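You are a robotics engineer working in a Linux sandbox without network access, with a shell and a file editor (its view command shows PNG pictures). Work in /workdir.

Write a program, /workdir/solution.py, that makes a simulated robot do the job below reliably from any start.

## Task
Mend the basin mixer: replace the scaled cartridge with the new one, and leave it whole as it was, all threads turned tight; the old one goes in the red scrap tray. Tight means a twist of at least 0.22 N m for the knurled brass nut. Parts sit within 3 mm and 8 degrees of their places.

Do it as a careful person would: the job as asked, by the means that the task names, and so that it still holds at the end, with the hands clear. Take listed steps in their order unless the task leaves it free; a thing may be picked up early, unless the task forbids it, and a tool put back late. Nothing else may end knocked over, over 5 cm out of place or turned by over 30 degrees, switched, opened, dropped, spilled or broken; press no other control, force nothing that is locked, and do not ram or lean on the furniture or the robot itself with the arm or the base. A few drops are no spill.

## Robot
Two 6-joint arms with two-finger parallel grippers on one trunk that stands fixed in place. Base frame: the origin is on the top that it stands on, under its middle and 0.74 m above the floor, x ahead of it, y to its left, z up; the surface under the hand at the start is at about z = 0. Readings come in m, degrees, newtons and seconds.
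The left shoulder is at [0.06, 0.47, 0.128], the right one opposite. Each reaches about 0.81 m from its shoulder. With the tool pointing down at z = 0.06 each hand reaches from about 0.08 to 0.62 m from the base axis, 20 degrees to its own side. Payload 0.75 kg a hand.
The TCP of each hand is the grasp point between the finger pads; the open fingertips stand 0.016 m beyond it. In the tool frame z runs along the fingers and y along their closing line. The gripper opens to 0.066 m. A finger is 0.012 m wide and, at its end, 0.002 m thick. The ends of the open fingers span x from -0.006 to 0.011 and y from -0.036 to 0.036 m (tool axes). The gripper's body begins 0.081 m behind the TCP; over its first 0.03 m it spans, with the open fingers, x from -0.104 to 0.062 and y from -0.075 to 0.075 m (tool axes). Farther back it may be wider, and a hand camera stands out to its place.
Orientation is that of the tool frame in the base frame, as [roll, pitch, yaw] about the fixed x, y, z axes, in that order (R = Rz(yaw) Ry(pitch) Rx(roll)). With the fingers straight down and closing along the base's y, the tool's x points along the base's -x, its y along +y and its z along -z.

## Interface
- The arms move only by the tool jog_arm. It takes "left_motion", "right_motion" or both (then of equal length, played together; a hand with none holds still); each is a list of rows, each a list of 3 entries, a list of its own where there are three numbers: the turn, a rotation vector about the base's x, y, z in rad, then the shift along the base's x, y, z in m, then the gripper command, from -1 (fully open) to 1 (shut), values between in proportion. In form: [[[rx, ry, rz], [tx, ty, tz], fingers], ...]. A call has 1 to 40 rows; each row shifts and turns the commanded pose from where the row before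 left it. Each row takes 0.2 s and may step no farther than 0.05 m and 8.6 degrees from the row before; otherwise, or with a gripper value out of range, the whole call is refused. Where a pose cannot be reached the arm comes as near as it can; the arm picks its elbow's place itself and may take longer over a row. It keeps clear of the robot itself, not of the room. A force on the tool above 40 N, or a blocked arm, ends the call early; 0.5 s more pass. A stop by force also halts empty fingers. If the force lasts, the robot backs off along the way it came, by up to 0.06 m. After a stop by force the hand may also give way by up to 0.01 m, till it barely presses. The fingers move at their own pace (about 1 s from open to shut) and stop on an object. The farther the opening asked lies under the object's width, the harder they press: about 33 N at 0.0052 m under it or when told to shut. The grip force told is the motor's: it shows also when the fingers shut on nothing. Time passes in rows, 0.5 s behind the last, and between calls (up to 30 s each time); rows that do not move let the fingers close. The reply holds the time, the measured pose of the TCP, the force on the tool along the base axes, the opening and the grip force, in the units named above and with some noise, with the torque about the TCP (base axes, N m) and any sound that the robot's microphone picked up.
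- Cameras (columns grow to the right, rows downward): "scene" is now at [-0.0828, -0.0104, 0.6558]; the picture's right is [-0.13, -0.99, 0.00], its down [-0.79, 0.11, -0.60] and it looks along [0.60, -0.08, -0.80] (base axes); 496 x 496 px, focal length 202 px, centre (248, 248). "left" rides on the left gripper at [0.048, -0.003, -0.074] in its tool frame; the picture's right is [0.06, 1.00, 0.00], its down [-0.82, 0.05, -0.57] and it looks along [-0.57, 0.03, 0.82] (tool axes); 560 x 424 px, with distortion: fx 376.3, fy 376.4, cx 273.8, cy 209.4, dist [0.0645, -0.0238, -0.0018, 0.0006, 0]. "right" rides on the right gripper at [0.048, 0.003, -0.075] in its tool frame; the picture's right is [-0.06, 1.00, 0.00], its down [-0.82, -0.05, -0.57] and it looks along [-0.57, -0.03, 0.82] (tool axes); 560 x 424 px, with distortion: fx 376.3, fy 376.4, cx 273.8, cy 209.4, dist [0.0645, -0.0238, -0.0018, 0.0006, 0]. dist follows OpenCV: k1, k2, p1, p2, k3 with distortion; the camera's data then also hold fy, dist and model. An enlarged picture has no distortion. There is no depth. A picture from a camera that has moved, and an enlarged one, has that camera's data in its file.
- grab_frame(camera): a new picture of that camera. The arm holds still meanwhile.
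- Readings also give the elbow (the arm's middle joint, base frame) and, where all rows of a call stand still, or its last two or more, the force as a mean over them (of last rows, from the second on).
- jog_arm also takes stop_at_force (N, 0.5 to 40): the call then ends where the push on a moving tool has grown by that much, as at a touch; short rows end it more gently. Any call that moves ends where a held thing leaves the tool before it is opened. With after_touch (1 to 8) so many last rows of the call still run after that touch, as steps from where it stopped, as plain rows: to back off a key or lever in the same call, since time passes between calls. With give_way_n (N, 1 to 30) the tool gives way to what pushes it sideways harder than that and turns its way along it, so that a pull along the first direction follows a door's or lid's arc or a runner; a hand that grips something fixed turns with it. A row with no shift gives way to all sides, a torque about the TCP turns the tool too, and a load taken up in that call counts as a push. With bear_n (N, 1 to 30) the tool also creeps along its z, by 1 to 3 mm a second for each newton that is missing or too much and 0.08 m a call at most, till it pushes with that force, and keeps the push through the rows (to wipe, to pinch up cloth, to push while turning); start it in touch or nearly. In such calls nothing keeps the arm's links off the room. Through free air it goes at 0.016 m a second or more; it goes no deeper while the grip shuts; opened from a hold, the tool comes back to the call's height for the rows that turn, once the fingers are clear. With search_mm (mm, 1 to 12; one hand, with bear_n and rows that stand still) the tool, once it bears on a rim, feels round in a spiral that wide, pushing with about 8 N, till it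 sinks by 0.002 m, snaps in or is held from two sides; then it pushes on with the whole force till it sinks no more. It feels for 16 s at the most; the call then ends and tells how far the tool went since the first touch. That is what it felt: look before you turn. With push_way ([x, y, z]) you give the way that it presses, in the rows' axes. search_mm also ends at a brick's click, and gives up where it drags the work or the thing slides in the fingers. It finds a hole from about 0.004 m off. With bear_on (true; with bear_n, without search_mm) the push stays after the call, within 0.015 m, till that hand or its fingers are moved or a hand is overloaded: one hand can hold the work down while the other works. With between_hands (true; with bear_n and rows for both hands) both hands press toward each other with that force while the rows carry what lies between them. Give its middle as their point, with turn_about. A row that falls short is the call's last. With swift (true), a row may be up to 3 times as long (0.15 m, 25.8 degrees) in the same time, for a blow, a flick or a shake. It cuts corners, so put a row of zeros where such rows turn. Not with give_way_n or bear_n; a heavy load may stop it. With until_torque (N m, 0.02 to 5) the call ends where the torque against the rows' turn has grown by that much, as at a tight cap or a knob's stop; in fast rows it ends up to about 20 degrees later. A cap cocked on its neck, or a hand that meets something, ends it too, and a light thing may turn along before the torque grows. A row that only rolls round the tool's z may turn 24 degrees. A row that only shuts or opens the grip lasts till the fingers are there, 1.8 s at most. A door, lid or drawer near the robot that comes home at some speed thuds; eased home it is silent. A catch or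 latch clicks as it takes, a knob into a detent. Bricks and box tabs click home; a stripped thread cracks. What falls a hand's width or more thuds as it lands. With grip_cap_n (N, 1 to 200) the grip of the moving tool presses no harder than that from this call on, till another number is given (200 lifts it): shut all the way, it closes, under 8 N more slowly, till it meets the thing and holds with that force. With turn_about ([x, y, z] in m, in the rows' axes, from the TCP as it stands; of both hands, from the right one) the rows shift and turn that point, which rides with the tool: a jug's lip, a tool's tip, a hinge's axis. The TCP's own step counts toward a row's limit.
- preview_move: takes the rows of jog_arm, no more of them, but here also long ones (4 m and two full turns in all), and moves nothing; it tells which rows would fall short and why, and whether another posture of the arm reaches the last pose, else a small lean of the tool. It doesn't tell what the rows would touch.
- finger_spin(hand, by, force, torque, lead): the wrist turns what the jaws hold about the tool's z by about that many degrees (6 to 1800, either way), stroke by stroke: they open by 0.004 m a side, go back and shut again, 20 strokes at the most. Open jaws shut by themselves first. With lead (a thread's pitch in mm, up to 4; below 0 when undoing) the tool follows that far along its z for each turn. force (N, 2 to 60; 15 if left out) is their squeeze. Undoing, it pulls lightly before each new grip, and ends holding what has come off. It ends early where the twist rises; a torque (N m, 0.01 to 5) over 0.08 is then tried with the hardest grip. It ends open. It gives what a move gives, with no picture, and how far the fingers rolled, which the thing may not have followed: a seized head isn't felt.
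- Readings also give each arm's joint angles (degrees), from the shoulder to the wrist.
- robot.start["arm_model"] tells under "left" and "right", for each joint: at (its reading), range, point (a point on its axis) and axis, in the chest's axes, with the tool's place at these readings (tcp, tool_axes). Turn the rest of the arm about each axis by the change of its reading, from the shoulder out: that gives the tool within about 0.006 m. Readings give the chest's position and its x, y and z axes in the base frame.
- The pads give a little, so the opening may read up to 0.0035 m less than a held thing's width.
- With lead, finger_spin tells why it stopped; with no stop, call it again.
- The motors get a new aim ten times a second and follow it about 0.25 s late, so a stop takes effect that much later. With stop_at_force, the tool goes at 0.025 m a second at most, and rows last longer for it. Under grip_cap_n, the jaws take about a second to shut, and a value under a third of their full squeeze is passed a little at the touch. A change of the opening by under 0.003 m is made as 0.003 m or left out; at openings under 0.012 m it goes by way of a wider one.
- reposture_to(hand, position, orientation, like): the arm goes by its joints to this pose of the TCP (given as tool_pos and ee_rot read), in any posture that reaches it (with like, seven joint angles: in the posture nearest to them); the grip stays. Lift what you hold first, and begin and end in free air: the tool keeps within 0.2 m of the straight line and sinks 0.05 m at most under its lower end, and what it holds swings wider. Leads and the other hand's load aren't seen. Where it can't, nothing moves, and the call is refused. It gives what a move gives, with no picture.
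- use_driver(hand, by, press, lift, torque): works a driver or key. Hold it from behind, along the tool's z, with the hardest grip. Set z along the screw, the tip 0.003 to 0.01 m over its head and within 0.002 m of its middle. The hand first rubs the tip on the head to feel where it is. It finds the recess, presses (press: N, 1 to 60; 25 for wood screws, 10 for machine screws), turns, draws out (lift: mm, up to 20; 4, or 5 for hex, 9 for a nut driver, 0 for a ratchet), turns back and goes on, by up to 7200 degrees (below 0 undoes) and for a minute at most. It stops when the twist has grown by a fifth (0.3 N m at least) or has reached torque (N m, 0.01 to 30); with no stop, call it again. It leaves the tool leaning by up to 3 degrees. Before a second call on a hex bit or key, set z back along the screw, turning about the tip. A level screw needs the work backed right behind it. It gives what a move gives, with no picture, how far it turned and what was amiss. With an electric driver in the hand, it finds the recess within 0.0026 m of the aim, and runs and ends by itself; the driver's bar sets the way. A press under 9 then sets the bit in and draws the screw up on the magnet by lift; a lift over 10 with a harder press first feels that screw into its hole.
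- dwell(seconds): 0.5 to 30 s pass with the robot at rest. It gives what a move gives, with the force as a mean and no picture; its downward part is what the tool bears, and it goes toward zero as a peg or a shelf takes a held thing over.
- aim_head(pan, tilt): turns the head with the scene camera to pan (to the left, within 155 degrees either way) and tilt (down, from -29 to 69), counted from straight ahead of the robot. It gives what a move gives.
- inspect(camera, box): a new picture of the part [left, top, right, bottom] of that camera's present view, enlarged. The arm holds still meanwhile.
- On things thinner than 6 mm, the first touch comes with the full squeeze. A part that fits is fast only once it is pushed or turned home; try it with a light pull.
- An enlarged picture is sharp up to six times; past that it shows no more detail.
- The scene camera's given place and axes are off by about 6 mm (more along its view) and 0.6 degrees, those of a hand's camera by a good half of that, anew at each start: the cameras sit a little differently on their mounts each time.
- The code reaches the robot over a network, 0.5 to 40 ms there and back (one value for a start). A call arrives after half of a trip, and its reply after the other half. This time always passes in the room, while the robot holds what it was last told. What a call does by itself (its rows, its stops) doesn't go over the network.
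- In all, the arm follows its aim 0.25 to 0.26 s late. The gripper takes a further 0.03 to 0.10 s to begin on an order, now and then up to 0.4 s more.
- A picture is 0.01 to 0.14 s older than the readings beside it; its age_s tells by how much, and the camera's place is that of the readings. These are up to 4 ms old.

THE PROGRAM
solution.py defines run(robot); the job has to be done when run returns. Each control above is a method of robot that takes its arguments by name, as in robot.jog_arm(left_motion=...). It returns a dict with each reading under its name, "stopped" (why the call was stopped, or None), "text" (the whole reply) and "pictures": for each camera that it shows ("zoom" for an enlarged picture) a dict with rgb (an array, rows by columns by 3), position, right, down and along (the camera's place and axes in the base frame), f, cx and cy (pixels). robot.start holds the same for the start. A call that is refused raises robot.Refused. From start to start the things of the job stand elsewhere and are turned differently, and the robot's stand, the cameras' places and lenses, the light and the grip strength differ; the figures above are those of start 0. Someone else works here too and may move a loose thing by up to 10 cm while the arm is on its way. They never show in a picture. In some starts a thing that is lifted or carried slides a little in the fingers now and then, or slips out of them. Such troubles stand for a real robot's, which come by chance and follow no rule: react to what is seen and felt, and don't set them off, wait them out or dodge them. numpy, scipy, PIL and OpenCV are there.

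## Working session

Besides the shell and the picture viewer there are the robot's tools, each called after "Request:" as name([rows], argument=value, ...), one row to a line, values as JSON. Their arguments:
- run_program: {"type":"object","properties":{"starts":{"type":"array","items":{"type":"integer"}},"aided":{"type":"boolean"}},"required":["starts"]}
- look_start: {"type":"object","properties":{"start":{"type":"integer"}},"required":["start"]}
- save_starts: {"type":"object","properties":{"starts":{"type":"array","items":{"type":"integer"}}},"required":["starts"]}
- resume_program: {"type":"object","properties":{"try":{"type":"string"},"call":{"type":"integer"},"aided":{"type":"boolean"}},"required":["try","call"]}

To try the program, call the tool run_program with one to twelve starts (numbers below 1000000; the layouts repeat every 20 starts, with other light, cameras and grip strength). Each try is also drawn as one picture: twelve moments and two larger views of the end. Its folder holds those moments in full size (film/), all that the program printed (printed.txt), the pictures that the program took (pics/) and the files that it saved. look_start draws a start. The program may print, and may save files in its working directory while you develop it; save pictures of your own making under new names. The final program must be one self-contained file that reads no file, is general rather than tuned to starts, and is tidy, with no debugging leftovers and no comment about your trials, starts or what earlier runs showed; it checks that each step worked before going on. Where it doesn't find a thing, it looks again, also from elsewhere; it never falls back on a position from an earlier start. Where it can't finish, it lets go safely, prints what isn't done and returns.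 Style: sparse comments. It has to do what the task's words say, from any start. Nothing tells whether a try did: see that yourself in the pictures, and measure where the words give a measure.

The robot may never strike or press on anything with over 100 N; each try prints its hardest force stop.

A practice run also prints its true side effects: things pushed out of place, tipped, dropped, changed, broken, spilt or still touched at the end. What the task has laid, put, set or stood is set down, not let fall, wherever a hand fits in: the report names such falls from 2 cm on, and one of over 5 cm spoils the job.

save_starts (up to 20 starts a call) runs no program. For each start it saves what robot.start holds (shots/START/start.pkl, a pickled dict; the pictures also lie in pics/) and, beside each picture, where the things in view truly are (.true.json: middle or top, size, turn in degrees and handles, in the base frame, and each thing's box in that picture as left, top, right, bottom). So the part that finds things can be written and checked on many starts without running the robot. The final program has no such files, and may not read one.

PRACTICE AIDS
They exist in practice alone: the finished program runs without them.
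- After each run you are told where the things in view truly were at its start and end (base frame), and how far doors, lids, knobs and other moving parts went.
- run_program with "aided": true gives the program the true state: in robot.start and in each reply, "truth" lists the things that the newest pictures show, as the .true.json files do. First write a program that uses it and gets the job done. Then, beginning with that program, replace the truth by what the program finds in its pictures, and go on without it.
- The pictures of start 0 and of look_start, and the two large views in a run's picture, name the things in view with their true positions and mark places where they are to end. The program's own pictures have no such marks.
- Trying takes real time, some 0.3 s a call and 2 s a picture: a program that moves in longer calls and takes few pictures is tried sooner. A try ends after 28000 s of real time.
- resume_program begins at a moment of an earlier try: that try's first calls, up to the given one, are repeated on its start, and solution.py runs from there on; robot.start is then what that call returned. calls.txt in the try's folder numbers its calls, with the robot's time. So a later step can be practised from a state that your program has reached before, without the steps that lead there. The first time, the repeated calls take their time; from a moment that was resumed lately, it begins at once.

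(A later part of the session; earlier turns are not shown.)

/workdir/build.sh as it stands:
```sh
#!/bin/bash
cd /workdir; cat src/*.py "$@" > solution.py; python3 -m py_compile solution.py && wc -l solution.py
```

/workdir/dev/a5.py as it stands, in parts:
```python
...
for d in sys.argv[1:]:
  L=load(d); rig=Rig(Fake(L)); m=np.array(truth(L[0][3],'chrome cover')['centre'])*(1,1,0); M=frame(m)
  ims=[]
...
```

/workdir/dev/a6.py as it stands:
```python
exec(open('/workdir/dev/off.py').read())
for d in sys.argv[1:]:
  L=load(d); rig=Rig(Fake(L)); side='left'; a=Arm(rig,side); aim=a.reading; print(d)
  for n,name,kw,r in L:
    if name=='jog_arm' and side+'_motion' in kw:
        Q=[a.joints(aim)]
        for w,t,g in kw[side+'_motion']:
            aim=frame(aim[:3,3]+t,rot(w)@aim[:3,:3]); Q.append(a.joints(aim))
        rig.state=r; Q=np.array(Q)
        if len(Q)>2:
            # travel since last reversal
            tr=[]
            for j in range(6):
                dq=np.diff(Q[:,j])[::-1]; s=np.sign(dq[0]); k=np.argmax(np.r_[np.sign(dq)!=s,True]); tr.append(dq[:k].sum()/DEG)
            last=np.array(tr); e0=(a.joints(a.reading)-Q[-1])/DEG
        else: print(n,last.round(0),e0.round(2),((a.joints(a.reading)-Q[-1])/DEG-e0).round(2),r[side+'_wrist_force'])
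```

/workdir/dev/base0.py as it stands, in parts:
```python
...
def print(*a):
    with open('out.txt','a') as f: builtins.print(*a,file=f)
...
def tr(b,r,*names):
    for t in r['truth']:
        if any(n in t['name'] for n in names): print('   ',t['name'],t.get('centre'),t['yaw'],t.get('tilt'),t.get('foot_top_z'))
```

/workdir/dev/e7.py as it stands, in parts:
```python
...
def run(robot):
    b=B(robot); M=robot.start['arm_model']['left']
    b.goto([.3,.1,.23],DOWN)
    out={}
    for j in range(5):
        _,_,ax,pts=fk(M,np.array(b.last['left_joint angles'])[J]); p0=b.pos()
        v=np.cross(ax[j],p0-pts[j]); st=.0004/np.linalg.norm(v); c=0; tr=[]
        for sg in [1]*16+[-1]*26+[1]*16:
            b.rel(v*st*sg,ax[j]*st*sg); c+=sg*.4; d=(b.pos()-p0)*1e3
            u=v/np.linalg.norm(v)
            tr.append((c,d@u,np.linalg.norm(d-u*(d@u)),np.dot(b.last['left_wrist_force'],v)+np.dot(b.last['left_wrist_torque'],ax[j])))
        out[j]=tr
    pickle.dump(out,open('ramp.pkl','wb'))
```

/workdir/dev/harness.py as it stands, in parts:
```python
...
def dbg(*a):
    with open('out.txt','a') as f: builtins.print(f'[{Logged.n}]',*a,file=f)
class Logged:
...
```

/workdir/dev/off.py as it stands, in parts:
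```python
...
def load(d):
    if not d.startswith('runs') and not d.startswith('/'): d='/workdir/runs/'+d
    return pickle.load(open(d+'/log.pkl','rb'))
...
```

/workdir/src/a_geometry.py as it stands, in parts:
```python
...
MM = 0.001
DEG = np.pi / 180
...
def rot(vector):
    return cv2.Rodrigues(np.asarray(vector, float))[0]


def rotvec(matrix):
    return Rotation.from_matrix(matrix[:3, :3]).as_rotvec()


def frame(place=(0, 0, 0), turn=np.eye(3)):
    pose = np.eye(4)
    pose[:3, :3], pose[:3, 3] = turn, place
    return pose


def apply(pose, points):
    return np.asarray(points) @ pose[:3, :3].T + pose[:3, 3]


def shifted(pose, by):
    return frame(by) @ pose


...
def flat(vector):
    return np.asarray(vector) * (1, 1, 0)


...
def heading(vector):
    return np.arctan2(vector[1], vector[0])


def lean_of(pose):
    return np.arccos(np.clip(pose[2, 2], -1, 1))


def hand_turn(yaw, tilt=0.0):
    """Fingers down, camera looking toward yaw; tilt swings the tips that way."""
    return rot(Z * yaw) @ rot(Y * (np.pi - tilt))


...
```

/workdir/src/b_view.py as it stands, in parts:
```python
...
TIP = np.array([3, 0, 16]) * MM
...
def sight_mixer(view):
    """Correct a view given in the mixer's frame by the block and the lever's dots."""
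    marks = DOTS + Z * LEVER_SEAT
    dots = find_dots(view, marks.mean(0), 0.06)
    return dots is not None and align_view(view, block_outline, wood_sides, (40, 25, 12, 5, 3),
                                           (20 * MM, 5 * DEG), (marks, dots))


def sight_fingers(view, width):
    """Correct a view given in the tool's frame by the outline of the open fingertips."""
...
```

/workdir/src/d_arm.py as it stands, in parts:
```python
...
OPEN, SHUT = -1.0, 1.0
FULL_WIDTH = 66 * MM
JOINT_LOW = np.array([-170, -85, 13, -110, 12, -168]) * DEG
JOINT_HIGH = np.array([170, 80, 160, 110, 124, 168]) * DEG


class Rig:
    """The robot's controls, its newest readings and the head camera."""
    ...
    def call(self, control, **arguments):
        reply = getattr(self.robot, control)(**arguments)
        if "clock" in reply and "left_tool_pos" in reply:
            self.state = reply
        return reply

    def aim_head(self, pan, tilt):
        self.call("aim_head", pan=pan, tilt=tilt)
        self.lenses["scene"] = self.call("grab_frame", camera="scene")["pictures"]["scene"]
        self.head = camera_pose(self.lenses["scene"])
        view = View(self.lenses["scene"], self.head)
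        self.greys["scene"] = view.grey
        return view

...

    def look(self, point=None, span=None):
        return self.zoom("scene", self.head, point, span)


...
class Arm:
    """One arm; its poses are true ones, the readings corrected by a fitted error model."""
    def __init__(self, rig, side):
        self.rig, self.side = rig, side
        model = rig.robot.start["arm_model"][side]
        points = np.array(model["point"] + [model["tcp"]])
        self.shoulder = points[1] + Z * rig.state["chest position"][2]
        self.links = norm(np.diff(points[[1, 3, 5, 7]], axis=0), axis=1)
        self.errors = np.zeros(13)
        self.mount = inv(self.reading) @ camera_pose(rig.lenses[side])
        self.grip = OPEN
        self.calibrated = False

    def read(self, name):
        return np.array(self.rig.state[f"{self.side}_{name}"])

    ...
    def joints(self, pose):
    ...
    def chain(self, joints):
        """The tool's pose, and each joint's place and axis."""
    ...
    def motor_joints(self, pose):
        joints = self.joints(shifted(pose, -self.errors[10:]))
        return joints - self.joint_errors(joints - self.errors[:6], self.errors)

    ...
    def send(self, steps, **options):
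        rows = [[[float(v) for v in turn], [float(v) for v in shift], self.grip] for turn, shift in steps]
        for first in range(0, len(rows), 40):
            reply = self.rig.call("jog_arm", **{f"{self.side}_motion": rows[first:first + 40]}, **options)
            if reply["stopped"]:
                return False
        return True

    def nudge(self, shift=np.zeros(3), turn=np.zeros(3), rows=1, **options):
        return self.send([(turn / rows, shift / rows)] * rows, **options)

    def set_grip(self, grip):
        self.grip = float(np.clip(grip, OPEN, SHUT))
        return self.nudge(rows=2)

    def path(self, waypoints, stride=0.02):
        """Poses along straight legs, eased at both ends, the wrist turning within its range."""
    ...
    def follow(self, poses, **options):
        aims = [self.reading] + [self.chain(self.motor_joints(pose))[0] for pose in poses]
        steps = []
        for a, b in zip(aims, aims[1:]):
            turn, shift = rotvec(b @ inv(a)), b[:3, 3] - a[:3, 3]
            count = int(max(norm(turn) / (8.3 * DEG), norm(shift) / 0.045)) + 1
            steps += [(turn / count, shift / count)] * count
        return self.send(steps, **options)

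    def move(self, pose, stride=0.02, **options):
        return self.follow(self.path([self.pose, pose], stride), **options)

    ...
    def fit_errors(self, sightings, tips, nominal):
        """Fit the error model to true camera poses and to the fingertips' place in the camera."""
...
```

```bash
cd /workdir; sed -i 's/aim=a.reading; print(d)/aim=frame(a.reading[:3,3],hand_turn(0)); print(d,L[0][3]["left_tool_pos"],L[0][3]["left_ee_rot"],L[0][3]["left_joint angles"])/' dev/a6.py; sed -i 's/,((a.joints(a.reading)-Q\[-1\])\/DEG-e0).round(2),r\[side+._wrist_force.\])/,(a.reading-aim)[:3,3]*1e3,r[side+"_wrist_force"])/' dev/a6.py; python3 dev/a6.py 013_start0 013_start50; python3 -c "
import pickle
for i in range(20):
  s=pickle.load(open(f'shots/{i}/start.pkl','rb')); print(s['left_tool_pos'],s['left_ee_rot'],s['right_tool_pos'],s['right_ee_rot'],s['chest position'])
"
```

```text
013_start0 [0.288, 0.2046, 0.3028] [179.4, -0.6, 179.8] [49.3, 0.5, 0.0, 75.0, 0.2, 105.4, 49.1]
8 [-57.  28. -19.   1.   0.   8.] [ 0.28 -0.12  0.07 -0.31  1.15  0.06] [-1.7532  3.2354 -0.1   ] [-3.1, 3.4, -1.8]
11 [  0. -29.  29.   0. -20.   0.] [ 0.26  0.96 -1.38 -0.2   1.73  0.5 ] [ 0.7824 -0.1693  1.9   ] [0.9, -1.9, 2.2]
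14 [ -6.  35. -33.  -0.  18. -52.] [ 0.23 -0.09  0.31 -0.01  0.57  0.63] [-0.0198  3.2799 -0.6   ] [-1.2, 4.2, -2.9]
17 [ -1.  11. -16.  -0.   6. -46.] [0.07 0.13 0.1  0.17 0.73 0.31] [-0.093   2.7057 -1.3   ] [-3.1, 4.5, -3.3]
20 [-16. -23.  36.  20. -20.  26.] [ 0.19  0.99 -0.67 -0.55  0.88  0.4 ] [-0.1975 -0.6958 -3.5   ] [1.2, -4.2, 1.6]
24 [ 9.  4. -4. -7.  5. 28.] [-0.08  0.16 -0.16  0.6   1.09 -0.43] [-1.999   2.6086 -1.1   ] [-1.6, 1.2, -0.2]
27 [-19.  12. -20.  22.  12. -22.] [ 0.27  0.14  0.06 -0.31  0.97  0.52] [-1.3498  3.0109 -1.1   ] [-3.9, 5.0, -3.2]
30 [  2.  10. -15.  -0.   5.  46.] [ 0.06  0.16  0.08 -0.06  0.97  0.02] [-1.8766  2.585  -1.6   ] [-2.1, 3.0, -0.6]
33 [ -3.  11. -17.  -0.   7.  43.] [0.05 0.12 0.   0.09 1.01 0.14] [-1.4744  3.0358 -1.1   ] [-5.4, 5.6, -3.6]
36 [  -6.   -6.   12.   -0.    7. -140.] [ 0.14  1.74 -1.09 -0.02  1.13  0.42] [ 1.7676 -1.0398 -7.2   ] [1.8, -4.0, 0.9]
39 [  0. -16.  -2.  -1.   9.  -0.] [ 0.1   1.94 -0.95 -0.06  1.3   0.28] [ 2.2564 -2.68   -6.6   ] [0.0, 0.1, -2.5]
42 [ -0. -52.  68.   0. -56.  -0.] [ 0.45  0.43 -0.84 -0.48  1.2   0.97] [0.0758 0.4641 1.6   ] [1.2, -1.6, 2.3]
45 [-41.  22. -12.  31.  15. -75.] [-0.03 -0.44  0.16 -0.4   0.72  1.02] [-0.5201  3.859   0.2   ] [-0.4, 2.8, -2.5]
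49 [ 28.  11.  -7. -20.  13.  53.] [-0.02 -0.02  0.21  0.41  0.69 -0.54] [-2.672   1.7344 -2.    ] [-2.6, 0.4, -2.0]
52 [-41. -22.  -5.  32.   8. -73.] [ 0.92  0.44  0.1  -0.9   0.51  1.23] [ 0.0523  0.1894 -2.8   ] [1.0, 0.6, -2.9]
013_start50 [0.2615, 0.3274, 0.3667] [179.6, -0.5, 180.0] [35.3, -14.9, 0.0, 78.5, 0.0, 117.0, 35.3]
8 [-59.  16.  -7.   0. -12.   5.] [ 0.13 -0.31  0.5   0.    0.81 -0.11] [-1.9741  4.6241 -0.9   ] [-1.2, 2.4, -1.5]
11 [ -0. -29.  22.   0. -13.  -0.] [-0.01  0.67 -0.72  0.02  0.96 -0.3 ] [-0.0149  0.0936  0.7   ] [0.6, -1.9, 1.8]
14 [ -7.  35. -25.  -1.  10. -52.] [-0.08 -0.25  0.73 -0.    0.17 -0.21] [-1.9078  3.0414 -2.4   ] [-0.3, 2.5, -1.8]
17 [ -2.   9. -13.  -0.   3. -47.] [0.11 0.15 0.27 0.05 0.51 0.24] [-0.5713  2.2636 -2.4   ] [0.4, 1.6, 0.4]
20 [-21. -20.  28.  21. -13.  21.] [-0.14  0.96 -0.52 -0.22  0.78 -0.26] [-1.3572 -0.8408 -2.7   ] [-1.0, -3.2, 0.9]
24 [ 15.   6.  -4. -10.   7.  42.] [ 0.04 -0.23  0.62  0.3   0.61 -0.01] [-3.7616  3.1451 -2.7   ] [-2.7, 1.6, -1.6]
27 [-24.  11. -16.  22.   8. -26.] [ 0.36 -0.38  0.65 -0.24  0.53  0.17] [-1.9138  4.438  -1.    ] [-1.0, 3.1, -3.0]
30 [  2.   9. -11.  -1.   3.  47.] [ 0.01  0.03  0.36 -0.05  0.61 -0.22] [-2.0502  2.4158 -2.    ] [-2.5, 2.0, -2.6]
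33 [ -3.   8. -11.  -0.   3.  42.] [ 0.19 -0.05  0.53 -0.05  0.51 -0.3 ] [-1.0573  3.368  -2.4   ] [-1.9, 3.0, -1.0]
36 [  -7.   -4.    8.   -0.    9. -141.] [0.19 0.92 0.16 0.12 0.31 0.37] [ 1.2501  0.8892 -6.1   ] [1.2, -1.6, -1.8]
39 [  0. -15.  -4.  -1.  12.  -1.] [-0.25  0.72  0.69  0.05  0.39  0.1 ] [-1.0166 -0.4655 -6.2   ] [1.4, -1.0, -1.7]
42 [  2. -52.  55.  -1. -44.   1.] [ 0.53 -0.32 -0.6  -0.38  1.43  0.82] [-2.3426  3.3463  1.9   ] [0.4, -0.4, 2.2]
45 [-55.  26. -10.  33.  14. -85.] [-0.38 -0.29  0.21 -0.4   1.02  0.2 ] [-1.1177  4.7765 -0.8   ] [0.9, 0.4, -1.8]
46 [-55.  26. -10.  33.  14. -85.] [-0.38 -0.29  0.21 -0.4   1.02  0.2 ] [-1.1177  4.7765 -0.7   ] [0.1, 0.1, -0.9]
50 [ 53.  17.  -7. -32.  16.  84.] [0.48 0.06 0.28 0.37 0.74 0.28] [-1.981   2.9326 -2.4   ] [-1.8, 0.7, -1.3]
53 [-57. -25.  -8.  35.   1. -86.] [ 3.27  0.01  0.12 -1.9   0.65  3.  ] [-0.4885  2.2474 -1.8   ] [1.1, 0.2, -2.7]
[0.288, 0.2046, 0.3028] [179.4, -0.6, 179.8] [0.3004, -0.4699, 0.3252] [-180.0, -0.6, 180.0] [0.0, 0.0, 0.1279]
[0.3069, 0.176, 0.3026] [179.3, -0.5, 179.8] [0.3007, -0.4701, 0.3254] [-179.9, -0.6, -179.9] [-0.0001, 0.0, 0.1278]
[0.2555, 0.1359, 0.3264] [179.2, -0.4, 179.8] [0.2711, -0.0993, 0.3024] [-179.3, -0.4, -179.7] [-0.0001, -0.0, 0.1282]
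[0.3061, 0.1772, 0.3029] [179.3, -0.4, 179.9] [0.3007, -0.4698, 0.3251] [179.9, -0.7, -179.8] [0.0001, -0.0001, 0.128]
[0.2813, 0.2147, 0.3384] [179.4, -0.5, 179.9] [0.3005, -0.4699, 0.3251] [-179.9, -0.7, -179.8] [-0.0, -0.0, 0.1279]
[0.256, 0.1337, 0.3025] [179.3, -0.4, 179.8] [0.3006, -0.4698, 0.3252] [-180.0, -0.7, -179.8] [-0.0, 0.0003, 0.1281]
[0.2564, 0.1331, 0.3026] [179.1, -0.4, 179.6] [0.2818, -0.0636, 0.3016] [-179.2, -0.4, -179.8] [-0.0001, -0.0001, 0.1281]
[0.2614, 0.1227, 0.3028] [179.3, -0.4, 179.7] [0.2759, -0.0849, 0.3021] [-179.2, -0.5, -179.8] [0.0002, 0.0, 0.1281]
[0.278, 0.3135, 0.3639] [179.6, -0.5, 180.0] [0.3007, -0.4697, 0.3248] [-180.0, -0.7, -179.8] [-0.0, -0.0001, 0.1281]
[0.3018, 0.1834, 0.303] [179.5, -0.6, 179.7] [0.2804, -0.0716, 0.3019] [-179.2, -0.4, -179.8] [-0.0001, 0.0001, 0.1281]
[0.3259, 0.4839, 0.3041] [179.9, -0.7, -180.0] [0.3008, -0.4708, 0.3249] [-179.9, -0.6, 179.7] [-0.0001, 0.0, 0.128]
[0.2853, 0.2094, 0.3031] [179.4, -0.5, 179.9] [0.3007, -0.4698, 0.3254] [-179.9, -0.6, 179.9] [0.0, 0.0004, 0.128]
[0.3088, 0.1718, 0.3033] [179.5, -0.5, 179.7] [0.274, -0.0907, 0.3023] [-179.2, -0.4, -179.7] [0.0001, -0.0, 0.1279]
[0.2746, 0.2234, 0.3032] [179.4, -0.5, 179.8] [0.2805, -0.0689, 0.3014] [-179.1, -0.5, -179.8] [-0.0002, 0.0, 0.128]
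[0.2837, 0.0529, 0.3014] [179.3, -0.4, 179.7] [0.2927, -0.1978, 0.3036] [-179.4, -0.5, -179.8] [-0.0001, 0.0001, 0.128]
[0.2721, 0.0965, 0.303] [179.3, -0.3, 179.7] [0.2599, -0.1247, 0.3028] [-179.6, -0.6, -179.7] [0.0001, -0.0001, 0.128]
[0.2682, 0.1071, 0.3023] [179.3, -0.4, 179.7] [0.2681, -0.106, 0.3024] [-179.3, -0.4, -179.8] [-0.0, 0.0001, 0.1281]
[0.2919, 0.1999, 0.3028] [179.4, -0.5, 179.8] [0.2806, -0.0677, 0.3022] [-179.3, -0.4, -179.8] [0.0, -0.0001, 0.128]
[0.2838, 0.211, 0.303] [179.4, -0.6, 179.8] [0.3006, -0.4693, 0.3249] [179.9, -0.7, -179.9] [-0.0, -0.0, 0.128]
[0.3162, 0.2743, 0.3034] [179.5, -0.5, 179.8] [0.2834, -0.0574, 0.3022] [-179.2, -0.4, -179.8] [-0.0001, 0.0001, 0.128]
```

```bash
cd /workdir
python3 - <<'EOF'
import re
p='/workdir/src/d_arm.py'; s=open(p).read()
s=s.replace("""        self.grip = OPEN
        self.calibrated = False
""","""        self.grip = OPEN
        self.order = self.reading
        if norm(rotvec(self.order[:3, :3] @ hand_turn(0).T)) < 2 * DEG:
            self.order[:3, :3] = hand_turn(0)
""")
s=s.replace("""            if reply["stopped"]:
                return False
        return True
""","""            if reply["stopped"]:
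                self.order = self.reading
                return False
        for turn, shift in steps:
            self.order = frame(self.order[:3, 3] + shift, rot(turn) @ self.order[:3, :3])
        return True
""")
s=s.replace("aims = [self.reading] + [self.chain(self.motor_joints(pose))[0] for pose in poses]","aims = [self.order] + [self.chain(self.motor_joints(pose) - DROOP)[0] for pose in poses]")
s=s.replace("""JOINT_HIGH = np.array([170, 80, 160, 110, 124, 168]) * DEG
""","""JOINT_HIGH = np.array([170, 80, 160, 110, 124, 168]) * DEG
DROOP = np.array([0, 0.3, 0, 0, 0.8, 0]) * DEG
""")
s=s.replace("""    def look(self, point=None, span=None):
        self.nudge()
""","""    def steer(self, local, target, drop=0.0, gain=1.0):
        \"\"\"Step down while the wrist, which sticks least, swings a point of the hand over the target.\"\"\"
        pose, hand = self.pose, self.links[2]
        lever = pose[:3, :3] @ (local + Z * hand)
        miss = gain * flat(target - apply(pose, local))
        turn = np.cross(lever, miss - Z * (lever @ miss) / lever[2]) / (lever @ lever)
        return self.nudge(np.cross(turn, self.order[:3, 2] * hand) - Z * drop, turn, 1 + int(abs(drop) / (4 * MM)))

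    def roll(self, angle, advance=0.0, stride=16 * DEG, **options):
        return self.nudge(-Z * advance, self.order[:3, 2] * angle, int(abs(angle) / stride) + 1, **options)

    def look(self, point=None, span=None):
        self.nudge()
""")
open(p,'w').write(s)
EOF
cat > dev/e10.py <<'EOF'
def tr(rig,name):
    r=rig.call('grab_frame',camera='scene')
    for t in r['truth']:
        if t['name']==name and 'centre' in t: return t
def st(a,tag,local=None,target=None):
    p=a.pose; s=f'{tag} F={a.read("wrist_force")} Tz={a.read("wrist_torque")[2]} w={a.width*1e3:.1f} lean={180-lean_of(p)/DEG:.2f}'
    if local is not None: s+=f' err={((apply(p,local)-target)*1e3).round(1)}'
    dbg(s)
def approach(a,T,local,hover,tol=0.5*MM):
    target=apply(T,local)
    top=max(a.pose[2,3],T[2,3]+hover+.02)
    a.follow(a.path([a.pose,shifted(a.pose,Z*(top-a.pose[2,3])),shifted(T,Z*(top-T[2,3])),shifted(T,Z*(hover+.008))],.025)); st(a,'coarse',local,target)
    p=a.pose; G=shifted(T,Z*(hover+.002)); a.nudge((G-p)[:3,3],rotvec(G@inv(p)),2); st(a,'corr',local,target)
    for i in range(8):
        e=apply(a.pose,local)-target
        if norm(e[:2])<tol: break
        a.steer(local,target,np.clip(e[2]-hover,0,.001)); st(a,' trim',local,target)
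def descend(a,local,target,force=None,step=3*MM):
    base=a.push
    for i in range(40):
        e=apply(a.pose,local)-target
        if force is None and e[2]<0.7*MM: break
        if a.push-base>(force or 8): break
        d=np.clip(e[2]-.001,.001,step) if force is None else np.clip(e[2],.002,step)
        a.steer(local,target,d,0.7 if a.push-base<3 and norm(e[:2])>.3*MM else 0); st(a,'  down',local,target)
    return base
def pick(a,name,P,h,yaw,w,lift=.03):
    dbg('--- pick',name)
    T=frame(P+Z*(h+.016),hand_turn(yaw)); local=np.array([.0015,0,.016]); T=shifted(T,flat(P-apply(T,local)))
    a.grip=float(np.clip(1-2*(w+.016)/FULL_WIDTH,-1,1))
    approach(a,T,local,.025 if h<.03 else .035); a.look(P+Z*h,.09)
    descend(a,local,P+Z*h,step=6*MM); a.set_grip(SHUT); st(a,'shut',local,P+Z*h)
    hold=inv(a.pose)@frame(P); a.look(P+Z*h*.7,.08)
    a.nudge(Z*lift,rows=int(lift/.005)); st(a,'lifted',local,P+Z*h); a.look(apply(a.pose@hold,Z*h*.7),.08)
    return hold,yaw
def put(a,name,held,P,hover,force,release=True,lift=.05):
    dbg('--- put',name); hold,yaw=held
    T=frame(P)@inv(hold); local=hold[:3,3]
    approach(a,T,local,hover); a.look(apply(a.pose@hold,Z*.01),.09)
    base=descend(a,local,P,force)
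    while a.push-base>3: a.nudge(Z*.002); st(a,'  ease',local,P)
    a.look(apply(a.pose@hold,Z*.01),.09)
    if release:
        a.set_grip(1-2*(a.width+.016)/FULL_WIDTH); st(a,'open',local,P); a.nudge(Z*lift,rows=5); a.look(P+Z*.02,.1)
        dbg(tr(a.rig,name))
def strokes(a,m,sign,total,z,until=None):
    done=0; local=np.array([0,0,.016]); tz=lambda: a.read('wrist_torque')[2]
    while done<total:
        q=a.joints(a.reading)[5]
        a.set_grip(1-2*.058/FULL_WIDTH); a.roll(-sign*150*DEG-q,stride=23*DEG); st(a,'back',local,m+Z*z)
        for i in range(3):
            if norm((apply(a.pose,local)-m)[:2])>.7*MM: a.steer(local,m); st(a,' trim',local,m+Z*z)
        a.set_grip(SHUT); st(a,'shut',local,m+Z*z)
        for k in range(5):
            ok=a.roll(sign*60*DEG,sign*.00025,**({'until_torque':until} if until else {})); st(a,f' roll {a.joints(a.reading)[5]/DEG:.1f}',local,m+Z*z)
            if not ok: return
        done+=300*DEG; dbg(tr(a.rig,'knurled brass nut'))
@logged
def run(robot):
    rig=Rig(robot); arms=[Arm(rig,s) for s in('left','right')]
    for a in arms:
        a.move(frame(a.shoulder*(1,1,0)+(.22,0,.3),hand_turn(0)),0.04)
    v=rig.aim_head(0,60); Logged.log[-1][3]['pose']=v.pose
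    m=np.array([t for t in robot.start['truth'] if t['name']=='chrome cover'][0]['centre'])*(1,1,0); M=frame(m)
    rig.look(np.array([.3,0,0]),1.0)
    a=arms[0]; az=heading(m-a.shoulder); S=[];tips=[]; nom=a.mount
    for yaw,back,z,tilt in [(0,.12,.27,8),(-45,.06,.23,0),(-100,.06,.23,0),(-140,.06,.23,0),(0,.06,.23,0),(45,.06,.22,0),(90,.06,.225,0),(30,.06,.28,-5)]:
        y=az+yaw*DEG; T=frame(m+rot(Z*y)@(-back,0,z),hand_turn(y,tilt*DEG))
        a.move(T,.04); v=a.look(apply(a.pose,Z*.025),.09)
        v.pose=inv(M)@v.pose
        if sight_mixer(v): S.append((a.reading,M@v.pose))
        v.pose=nom
        if sight_fingers(v,a.width): tips.append(apply(inv(v.pose),TIP))
    dbg('cal',len(S),len(tips),a.fit_errors(S,tips,nom),a.errors[:10]/DEG,a.errors[10:]*1e3)
    spots=[np.array(p) for p in[(.33,.36,0),(.27,.33,0),(.2,.30,0),(.27,.42,0)]]
    def up(z=.22): a.move(shifted(a.pose,Z*(z-a.pose[2,3])))
    def over(P): a.move(shifted(a.pose,flat(P-a.pose[:3,3])))
    def at(name):
        t=tr(rig,name); dbg(t); return np.array(t['centre'])*(1,1,0),t
    H=pick(a,'lever',m+Z*.153,.007,-90*DEG,.038,.04); put(a,'mixer lever',H,spots[0],.008,5); up()
    H=pick(a,'cover',m+Z*.124,.009,az,.054,.065); put(a,'chrome cover',H,spots[1],.008,5); up()
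    T=frame(m+Z*.148,hand_turn(az)); local=np.array([0,0,.016]); approach(a,T,local,.025); a.look(m+Z*.14,.09); descend(a,local,m+Z*.133,step=6*MM)
    strokes(a,m,-1,1190*DEG,.133)
    a.set_grip(-.8); a.roll(-a.joints(a.reading)[5]); a.nudge(Z*.04,rows=4)
    t=tr(rig,'knurled brass nut'); dbg(t); zn=t['foot_top_z'][0]
    H=pick(a,'nut',m+Z*zn,.006,az,.048,.06); put(a,'knurled brass nut',H,spots[2],.008,5); up()
    H=pick(a,'old',m+Z*.102,.040,az,.025,.06); put(a,'scaled cartridge',H,spots[3],.008,5); up()
    over(m); a.look(m+Z*.12,.09); over(spots[3])
    H=pick(a,'old',spots[3],.040,az,.025); up(); put(a,'scaled cartridge',H,m+Z*.102,.038,25); up(); over(spots[2])
    H=pick(a,'nut',spots[2],.006,az,.048); up(); put(a,'knurled brass nut',H,m+Z*.13,.028,6,release=False)
    strokes(a,m,1,1800*DEG,.133,until=.2)
    for i in range(8):
        a.roll(1.5*DEG); st(a,f' tight {a.joints(a.reading)[5]/DEG:.1f}')
        if abs(a.read('wrist_torque')[2])>.45: break
    a.roll(a.joints(a.reading)[5]-a.joints(a.order)[5]); a.set_grip(-.8); a.roll(-a.joints(a.reading)[5]); a.nudge(Z*.04,rows=4); a.look(m+Z*.14,.09); dbg(tr(rig,'knurled brass nut')); up(); over(spots[1])
    H=pick(a,'cover',spots[1],.009,az,.054); up(); put(a,'chrome cover',H,m+Z*.124,.026,6); up(); over(spots[0])
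    H=pick(a,'lever',spots[0],.007,-90*DEG,.038); up(); put(a,'mixer lever',H,m+Z*.153,.024,25); up()
    a.move(frame(a.shoulder*(1,1,0)+(.22,0,.3),hand_turn(0)),0.04); rig.look(m+Z*.08,.25)
EOF
./build.sh dev/harness.py dev/e10.py
```

```text
670 solution.py
```

Request:
run_program(starts=[7,4], aided=true)

```text
start 7: the program ran to its end; ended at 616 s after 557 calls; force stops 1, the hardest at 40 N; side effects: tp dome on the floor; picture: runs/014_start7/film.png
truly, at the start (base frame, m): new cartridge middle [0.169, -0.193, 0.035], turned 16.0 degrees; chrome cover middle [0.305, 0.1, 0.138], turned -90.0 degrees; mixer lever middle [0.305, 0.134, 0.167], turned -90.0 degrees; red scrap tray top [0.393, -0.067, 0.004], turned 84.0 degrees; red scrap tray middle [0.393, -0.067, 0.014], turned 84.0 degrees
truly, at the end (base frame, m): new cartridge middle [0.169, -0.193, 0.035], turned 16.0 degrees; chrome cover middle [-2.634, 4.059, -0.713], turned -90.0 degrees; knurled brass nut middle [0.142, -0.017, 0.009], turned 53.0 degrees; mixer lever middle [0.247, 0.188, 0.013], turned 83.0 degrees; scaled cartridge middle [0.181, -0.028, 0.017], turned -5.0 degrees; red scrap tray top [0.393, -0.067, 0.004], turned 84.0 degrees

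start 4: the program ran to its end; ended at 508 s after 466 calls; force stops 0; side effects: none; picture: runs/014_start4/film.png
truly, at the start (base frame, m): new cartridge middle [0.321, -0.054, 0.035], turned 108.0 degrees; chrome cover middle [0.205, 0.1, 0.138], turned -90.0 degrees; mixer lever middle [0.205, 0.135, 0.167], turned -90.0 degrees; red scrap tray top [0.296, -0.192, 0.004], turned -87.0 degrees; mixer leaflet middle [0.527, 0.071, 0.133], turned -108.0 degrees; red scrap tray middle [0.296, -0.192, 0.014], turned -87.0 degrees
truly, at the end (base frame, m): new cartridge middle [0.321, -0.054, 0.035], turned 108.0 degrees; chrome cover middle [0.204, 0.101, 0.139], turned -95.0 degrees; mixer lever middle [0.196, 0.134, 0.167], turned -76.0 degrees; red scrap tray top [0.296, -0.192, 0.004], turned -87.0 degrees; red scrap tray middle [0.296, -0.192, 0.014], turned -87.0 degrees
```

```bash
cd /workdir; sed -e 's/  */ /g; s/\[ /[/g' runs/014_start4/out.txt | cut -c1-150 | awk 'NR<=105'
```

```text
[29] cal 7 8 0.22551219467814335 [0.245 0.2267 0.1607 -1.26 -0.5339 4.5069 -0.0129 -0.0521 -0.475 -0.1472] [-0.9669 2.597 -0.0957]
[29] --- pick lever
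[30] coarse F=[2. -5.7 2.2] Tz=-0.01 w=54.1 lean=0.73 err=[-0.4 -1.4 31.1]
[31] corr F=[2.6 -4.4 1.4] Tz=0.03 w=54.1 lean=0.04 err=[0.2 -0.3 26.7]
[34] down F=[2.3 -4.8 1.3] Tz=-0.02 w=54.1 lean=0.14 err=[-0.1 0.1 20.6]
[35] down F=[1.9 -5.1 2.1] Tz=-0.05 w=54.1 lean=0.21 err=[-0.1 0.5 15.5]
[36] down F=[1.2 -4.7 1. ] Tz=0.0 w=54.1 lean=0.38 err=[-0.1 0. 10.5]
[37] down F=[1.9 -4.5 1.6] Tz=-0.01 w=54.1 lean=0.52 err=[0. -0.1 5.6]
[38] down F=[2.1 -3.3 1.9] Tz=-0.01 w=54.1 lean=0.51 err=[-0.2 0.6 1.3]
[39] down F=[2.2 -3.8 1.8] Tz=0.02 w=54.1 lean=0.83 err=[-0.1 -0.4 0.2]
[40] shut F=[1.8 -4.1 1.3] Tz=0.02 w=37.0 lean=0.83 err=[-0.3 -0.4 0.1]
[43] HEARD pop
[43] lifted F=[0.5 -0.7 -3.5] Tz=-0.03 w=37.0 lean=0.27 err=[0.1 0.7 31.6]
[45] --- put mixer lever
[46] coarse F=[0.6 0.6 0.8] Tz=-0.02 w=37.0 lean=1.65 err=[1.6 0.8 22.3]
[47] corr F=[0.5 -0.2 0.9] Tz=-0.01 w=37.0 lean=0.72 err=[-0.1 0.1 10.6]
[50] down F=[0.2 0. 1.2] Tz=0.02 w=37.0 lean=0.72 err=[-0. -0.4 7.6]
[51] down F=[1.1 -0.3 1.6] Tz=-0.01 w=37.0 lean=0.73 err=[0.5 -0.4 5.1]
[52] down F=[-0.3 0.2 6.2] Tz=0.02 w=37.0 lean=0.70 err=[-0.4 0.2 1.7]
[53] ease F=[0.8 -0.6 4.3] Tz=0.04 w=37.0 lean=0.70 err=[-0.4 0.2 1.7]
[54] ease F=[0.8 -0.5 -0.7] Tz=0.01 w=37.0 lean=0.60 err=[-1.5 0.2 1.7]
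[57] open F=[0.4 -0.1 -0.1] Tz=0.01 w=53.1 lean=0.50 err=[-2. 1.1 1.6]
[61] {'name': 'mixer lever', 'centre': [0.327, 0.394, 0.014], 'size': [0.107, 0.038, 0.027], 'yaw': -90.0, 'tilt': 0, 'foot_top_z': [0.0, 0.027]}
[62] --- pick cover
[63] coarse F=[0.1 -1. 2.8] Tz=-0.02 w=66.0 lean=0.92 err=[0.2 0.3 39.6]
[64] corr F=[-0.5 -1.1 1.9] Tz=-0.01 w=66.0 lean=0.33 err=[-0.3 -0.1 27.2]
[67] down F=[0.6 -1.8 1.8] Tz=-0.02 w=66.0 lean=0.33 err=[-0. -0.6 21. ]
[68] down F=[-0.2 -0.5 2.4] Tz=0.0 w=66.0 lean=0.33 err=[-0.2 -0.2 15.5]
[69] down F=[0.3 -1.2 2.1] Tz=0.0 w=66.0 lean=0.34 err=[-0.3 -0.1 9.3]
[70] down F=[0.8 -0.6 1.7] Tz=0.01 w=66.0 lean=0.35 err=[-0.6 0.4 3.2]
[71] down F=[1.1 -0.6 3.2] Tz=0.03 w=66.0 lean=0.35 err=[-0.4 -0. 0.3]
[72] shut F=[-1.3 1.5 4. ] Tz=-0.01 w=52.5 lean=0.35 err=[-0.3 0.2 -0.7]
[75] lifted F=[-0.2 0.2 -3.2] Tz=0.03 w=52.5 lean=1.89 err=[-0.3 -0. 51.5]
[77] --- put chrome cover
[78] coarse F=[-0.1 -0.4 1.8] Tz=0.0 w=52.5 lean=1.01 err=[0.8 -0.6 23.2]
[79] corr F=[-0.1 -0.2 1.6] Tz=0.05 w=52.5 lean=0.45 err=[0.4 1.1 9.6]
[80] trim F=[-0.5 -0.4 2.4] Tz=-0.03 w=52.5 lean=0.16 err=[-0.5 0.4 8.4]
[81] trim F=[0.3 0.4 1.4] Tz=-0.04 w=52.5 lean=0.31 err=[0.4 0. 7.5]
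[84] down F=[0.4 -0.1 1.2] Tz=-0.04 w=52.5 lean=0.45 err=[0.7 -0.3 5.9]
[85] down F=[0.9 -0.2 2.3] Tz=-0.07 w=52.5 lean=0.52 err=[0.6 -0.3 2.4]
[86] down F=[0.3 0.8 4.1] Tz=-0.08 w=52.5 lean=0.38 err=[-0.3 -0.2 -0.1]
[87] down F=[-1.5 0.6 16.1] Tz=-0.1 w=52.5 lean=0.52 err=[-0. -0.5 -0.5]
[88] ease F=[-3. 0.6 9.4] Tz=-0.01 w=52.5 lean=0.45 err=[-0. -0.5 -0.4]
[89] ease F=[0.2 0.3 3.1] Tz=-0.04 w=52.5 lean=0.38 err=[-0.3 -0.3 -0.4]
[92] open F=[-0.9 0.7 0.3] Tz=-0.03 w=66.0 lean=0.09 err=[-1.8 0.6 -0.3]
[96] {'name': 'chrome cover', 'centre': [0.269, 0.33, 0.014], 'size': [0.054, 0.054, 0.028], 'yaw': -90.0, 'tilt': 0, 'foot_top_z': [0.0, 0.028]}
[98] coarse F=[0. -0.9 1.5] Tz=0.01 w=66.0 lean=0.75 err=[0.8 -0.2 39.4]
[99] corr F=[0.4 -0.4 1.6] Tz=-0.03 w=66.0 lean=0.28 err=[-0.4 -0. 27. ]
[102] down F=[0.5 -1. 2.3] Tz=-0.01 w=66.0 lean=0.28 err=[-0.3 -0.1 21. ]
[103] down F=[0.2 -0.4 2.5] Tz=0.03 w=66.0 lean=0.25 err=[-0.5 -0.1 13.9]
[104] down F=[0.9 0.1 2.8] Tz=-0.03 w=66.0 lean=0.24 err=[-0.5 -0.5 8.2]
[105] down F=[0.6 -0.5 1.5] Tz=0.0 w=66.0 lean=0.26 err=[-0.6 0.1 1.7]
[106] down F=[0.8 -1.3 1.9] Tz=0.05 w=66.0 lean=0.45 err=[0.1 -0.3 0.4]
[108] back F=[-0.5 4.1 -1. ] Tz=0.03 w=58.1 lean=0.87 err=[0.1 1.7 -2.5]
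[109] trim F=[-1.2 3.9 0.2] Tz=0.01 w=58.1 lean=0.77 err=[-0.9 1.2 -3.1]
[110] trim F=[0. 2.7 -1.3] Tz=0.01 w=58.1 lean=0.43 err=[-0.4 -0. -2.9]
[111] shut F=[-1.4 4.2 0.3] Tz=0.01 w=46.9 lean=0.54 err=[-0.3 0. -2.9]
[112] roll 90.7 F=[-1.1 3. 5.1] Tz=-0.05 w=46.9 lean=0.39 err=[-0.3 0.1 -2.7]
[113] roll 30.7 F=[0.3 2. 4. ] Tz=-0.06 w=46.9 lean=0.45 err=[-0.3 0.2 -2.6]
[114] roll -29.7 F=[-0.5 2.1 3.9] Tz=-0.04 w=46.9 lean=0.44 err=[-0.4 0.1 -2.5]
[115] roll -89.7 F=[-1.1 1.8 0.7] Tz=-0.04 w=46.9 lean=0.80 err=[0.1 0. -2.5]
[116] roll -149.3 F=[-1.9 4.9 -2. ] Tz=-0.03 w=46.9 lean=0.49 err=[-0. 0.1 -2.3]
[117] {'name': 'knurled brass nut', 'centre': [0.205, 0.1, 0.136], 'size': [0.048, 0.048, 0.017], 'yaw': -151.0, 'tilt': 0, 'foot_top_z': [0.127, 0.14
[119] back F=[-0.9 2.4 0.5] Tz=0.02 w=57.8 lean=0.55 err=[0. -0.4 -1.6]
[120] shut F=[-1.4 3.5 -0.1] Tz=-0.04 w=46.5 lean=0.59 err=[0.4 -0.5 -1.6]
[121] roll 89.7 F=[-0.6 4.9 4.1] Tz=-0.05 w=46.5 lean=0.74 err=[0.7 0.4 -1.4]
[122] roll 30.2 F=[-1.5 5.5 6.2] Tz=-0.03 w=46.5 lean=0.62 err=[0.1 1.1 -1.2]
[123] roll -30.3 F=[-2.3 3.6 5.6] Tz=-0.04 w=46.5 lean=0.59 err=[-1. 0.9 -1.1]
[124] roll -90.3 F=[-1.1 2.2 -0.3] Tz=0.02 w=46.5 lean=0.64 err=[-1.2 -0.2 -1.1]
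[125] roll -150.3 F=[0.5 -1. -0.5] Tz=-0.02 w=46.5 lean=0.42 err=[-0.6 -1.2 -0.8]
[126] {'name': 'knurled brass nut', 'centre': [0.205, 0.1, 0.137], 'size': [0.048, 0.048, 0.017], 'yaw': 149.0, 'tilt': 0, 'foot_top_z': [0.128, 0.145
[128] back F=[-1.5 3.7 -1.1] Tz=-0.01 w=57.8 lean=0.46 err=[-0.2 -1. -0.1]
[129] trim F=[-0.3 0.7 -0.7] Tz=0.01 w=57.8 lean=0.46 err=[-0.2 -1. -0.1]
[130] trim F=[-0.6 2.8 -0.2] Tz=-0.01 w=57.8 lean=0.84 err=[-0.2 0.4 -0.2]
[131] shut F=[-0.7 1.8 -0.5] Tz=-0.01 w=46.2 lean=0.74 err=[-0.5 0.2 -0.1]
[132] roll 90.3 F=[-0.5 -0.3 -0.1] Tz=-0.06 w=46.2 lean=0.69 err=[-0.6 -0.1 0. ]
[133] roll 30.1 F=[0.6 -2.1 1.3] Tz=-0.05 w=46.2 lean=0.58 err=[-0.3 -0.2 0.2]
[134] roll -30.0 F=[-0.1 -0.7 0.4] Tz=-0.01 w=46.2 lean=0.63 err=[0.1 -0.2 0.3]
[135] roll -90.1 F=[0.1 -0.7 -3.7] Tz=-0.01 w=46.2 lean=0.96 err=[0.3 0.2 0.6]
[136] roll -150.1 F=[0.3 0.9 -0.5] Tz=-0.05 w=46.2 lean=1.03 err=[0.1 0.6 1. ]
[137] {'name': 'knurled brass nut', 'centre': [0.205, 0.1, 0.138], 'size': [0.048, 0.048, 0.017], 'yaw': 88.0, 'tilt': 0, 'foot_top_z': [0.13, 0.147]}
[139] back F=[-1. 2.8 -2.1] Tz=0.02 w=58.1 lean=0.95 err=[0.4 1.1 1.2]
[140] trim F=[-1.1 3.1 -1.2] Tz=-0.02 w=58.1 lean=0.94 err=[0.6 1.1 1.3]
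[141] trim F=[-1.2 3.9 -1. ] Tz=-0.02 w=58.1 lean=0.72 err=[-1.1 0.5 1.4]
[142] trim F=[-0.9 3. -0.6] Tz=0.03 w=58.1 lean=0.59 err=[-0.6 -0.1 1.5]
[143] shut F=[-1. 4.5 0.9] Tz=0.02 w=46.9 lean=0.45 err=[0.3 -0.2 1.4]
[144] roll 90.7 F=[-1.5 5.2 5. ] Tz=-0.09 w=46.5 lean=0.60 err=[0.4 0.4 1.5]
[145] roll 30.3 F=[-1.8 3.6 4.8] Tz=-0.05 w=46.5 lean=0.74 err=[-0.2 0.9 1.6]
[146] roll -29.8 F=[-1.8 4.5 4.8] Tz=-0.01 w=46.5 lean=0.58 err=[-0.7 0.3 1.7]
[147] roll -90.0 F=[-0.6 1.7 0.5] Tz=0.0 w=46.5 lean=0.55 err=[-0.4 -0.3 1.8]
[148] roll -149.9 F=[-0.6 1.5 -2.5] Tz=0.01 w=46.5 lean=0.69 err=[-0.2 -0.5 2.1]
[149] {'name': 'knurled brass nut', 'centre': [0.205, 0.1, 0.139], 'size': [0.048, 0.048, 0.017], 'yaw': 25.0, 'tilt': 1, 'foot_top_z': [0.13, 0.148]}
[153] {'name': 'knurled brass nut', 'centre': [0.205, 0.1, 0.139], 'size': [0.048, 0.048, 0.017], 'yaw': 25.0, 'tilt': 0, 'foot_top_z': [0.13, 0.147]}
[153] --- pick nut
[154] coarse F=[1. -4.5 1.7] Tz=0.01 w=63.7 lean=0.35 err=[-0.8 -1.7 35.1]
[155] corr F=[2.2 -5.9 0.5] Tz=-0.02 w=63.7 lean=0.03 err=[-0.2 -0.3 25. ]
[158] down F=[2.1 -4.8 0.6] Tz=0.0 w=63.7 lean=0.04 err=[-0.6 0.8 19.8]
[159] down F=[1.6 -4. 1. ] Tz=0.01 w=63.7 lean=0.52 err=[0.1 -0.1 16.8]
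[160] down F=[1.1 -3.7 0.9] Tz=-0.03 w=63.7 lean=0.62 err=[0.2 0.6 11.4]
[161] down F=[1.7 -2.3 2.5] Tz=-0.01 w=63.7 lean=0.92 err=[0.1 -0. 7.5]
[162] down F=[0.2 -1.4 2.8] Tz=-0.01 w=63.7 lean=1.15 err=[0.2 -0.5 3.6]
[163] down F=[1.7 -1.9 2.3] Tz=-0.02 w=63.7 lean=1.05 err=[0. 0.4 1.1]
[164] down F=[0.1 -0.9 2.4] Tz=-0.02 w=63.7 lean=1.25 err=[0.3 -0. 0.8]
[165] down F=[1.1 -1.1 2.3] Tz=-0.01 w=63.7 lean=1.25 err=[-0. -0. -0.2]
[166] shut F=[0.8 -0.1 4.7] Tz=0.02 w=46.9 lean=1.18 err=[-0.3 0.5 -1. ]
```

```bash
cd /workdir; grep -n -e "STOP" -e HEARD -e "---" -e name -e cal runs/014_start7/out.txt | cut -c1-190
```

```text
1:[29] cal 8 8 0.4134997840548754 [-0.8755 -0.0139 -0.0066  2.7113 -0.2902  0.4409  0.0167  0.0593 -0.6453 -0.671 ] [-0.3616 -2.1086  0.3884]
2:[29] --- pick lever
13:[44] HEARD pop
15:[46] --- put mixer lever
27:[65] {'name': 'mixer lever', 'centre': [0.33, 0.394, 0.014], 'size': [0.107, 0.038, 0.027], 'yaw': -90.0, 'tilt': 0, 'foot_top_z': [0.0, 0.027]}
28:[66] --- pick cover
38:[81] --- put chrome cover
48:[98] {'name': 'chrome cover', 'centre': [0.27, 0.33, 0.014], 'size': [0.054, 0.054, 0.028], 'yaw': -90.0, 'tilt': 0, 'foot_top_z': [0.0, 0.028]}
66:[120] {'name': 'knurled brass nut', 'centre': [0.305, 0.1, 0.136], 'size': [0.048, 0.048, 0.017], 'yaw': -150.0, 'tilt': 0, 'foot_top_z': [0.127, 0.144]}
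77:[132] {'name': 'knurled brass nut', 'centre': [0.305, 0.1, 0.137], 'size': [0.048, 0.048, 0.017], 'yaw': 149.0, 'tilt': 0, 'foot_top_z': [0.128, 0.146]}
88:[144] {'name': 'knurled brass nut', 'centre': [0.305, 0.1, 0.138], 'size': [0.048, 0.048, 0.017], 'yaw': 88.0, 'tilt': 0, 'foot_top_z': [0.13, 0.147]}
96:[153] {'name': 'knurled brass nut', 'centre': [0.305, 0.1, 0.139], 'size': [0.048, 0.048, 0.017], 'yaw': 28.0, 'tilt': 1, 'foot_top_z': [0.13, 0.148]}
97:[157] {'name': 'knurled brass nut', 'centre': [0.305, 0.1, 0.139], 'size': [0.048, 0.048, 0.017], 'yaw': 28.0, 'tilt': 0, 'foot_top_z': [0.13, 0.147]}
98:[157] --- pick nut
112:[176] --- put knurled brass nut
130:[201] {'name': 'knurled brass nut', 'centre': [0.199, 0.302, 0.009], 'size': [0.048, 0.048, 0.017], 'yaw': 28.0, 'tilt': 0, 'foot_top_z': [0.0, 0.017]}
131:[202] --- pick old
151:[227] --- put scaled cartridge
168:[251] {'name': 'scaled cartridge', 'centre': [0.273, 0.416, 0.035], 'size': [0.035, 0.035, 0.07], 'yaw': -90.0, 'tilt': 0, 'foot_top_z': [0.0, 0.07]}
169:[256] --- pick old
186:[279] --- put scaled cartridge
218:[318] {'name': 'scaled cartridge', 'centre': [0.295, 0.114, 0.156], 'size': [0.035, 0.035, 0.07], 'yaw': -85.0, 'tilt': 49, 'foot_top_z': [0.116, 0.196]}
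219:[320] --- pick nut
232:[339] --- put knurled brass nut
247:[359] HEARD thud
258:[369] {'name': 'knurled brass nut', 'centre': [0.143, -0.017, 0.009], 'size': [0.048, 0.048, 0.017], 'yaw': 52.0, 'tilt': 0, 'foot_top_z': [0.0, 0.017]}
269:[381] {'name': 'knurled brass nut', 'centre': [0.143, -0.017, 0.009], 'size': [0.048, 0.048, 0.017], 'yaw': 52.0, 'tilt': 0, 'foot_top_z': [0.0, 0.017]}
280:[393] {'name': 'knurled brass nut', 'centre': [0.143, -0.017, 0.009], 'size': [0.048, 0.048, 0.017], 'yaw': 52.0, 'tilt': 0, 'foot_top_z': [0.0, 0.017]}
289:[403] {'name': 'knurled brass nut', 'centre': [0.143, -0.017, 0.009], 'size': [0.048, 0.048, 0.017], 'yaw': 52.0, 'tilt': 0, 'foot_top_z': [0.0, 0.017]}
298:[413] {'name': 'knurled brass nut', 'centre': [0.143, -0.017, 0.009], 'size': [0.048, 0.048, 0.017], 'yaw': 52.0, 'tilt': 0, 'foot_top_z': [0.0, 0.017]}
306:[422] {'name': 'knurled brass nut', 'centre': [0.143, -0.017, 0.009], 'size': [0.048, 0.048, 0.017], 'yaw': 52.0, 'tilt': 0, 'foot_top_z': [0.0, 0.017]}
315:[437] {'name': 'knurled brass nut', 'centre': [0.143, -0.017, 0.009], 'size': [0.048, 0.048, 0.017], 'yaw': 52.0, 'tilt': 0, 'foot_top_z': [0.0, 0.017]}
316:[439] --- pick cover
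329:[458] --- put chrome cover
339:[475] {'name': 'chrome cover', 'centre': [0.309, 0.088, 0.158], 'size': [0.054, 0.054, 0.028], 'yaw': -109.0, 'tilt': 46, 'foot_top_z': [0.122, 0.193]}
340:[477] --- pick lever
351:[494] --- put mixer lever
374:[519] STOP stopped in row 1 (left hand): the force on the tool passed its limit at 40 N (the readings are from after the stop); the commanded pose is n
390:[534] HEARD thud, thud
405:[550] HEARD thud
407:[554] {'name': 'mixer lever', 'centre': [0.247, 0.188, 0.013], 'size': [0.107, 0.038, 0.027], 'yaw': 83.0, 'tilt': 178, 'foot_top_z': [-0.003, 0.028]}
```

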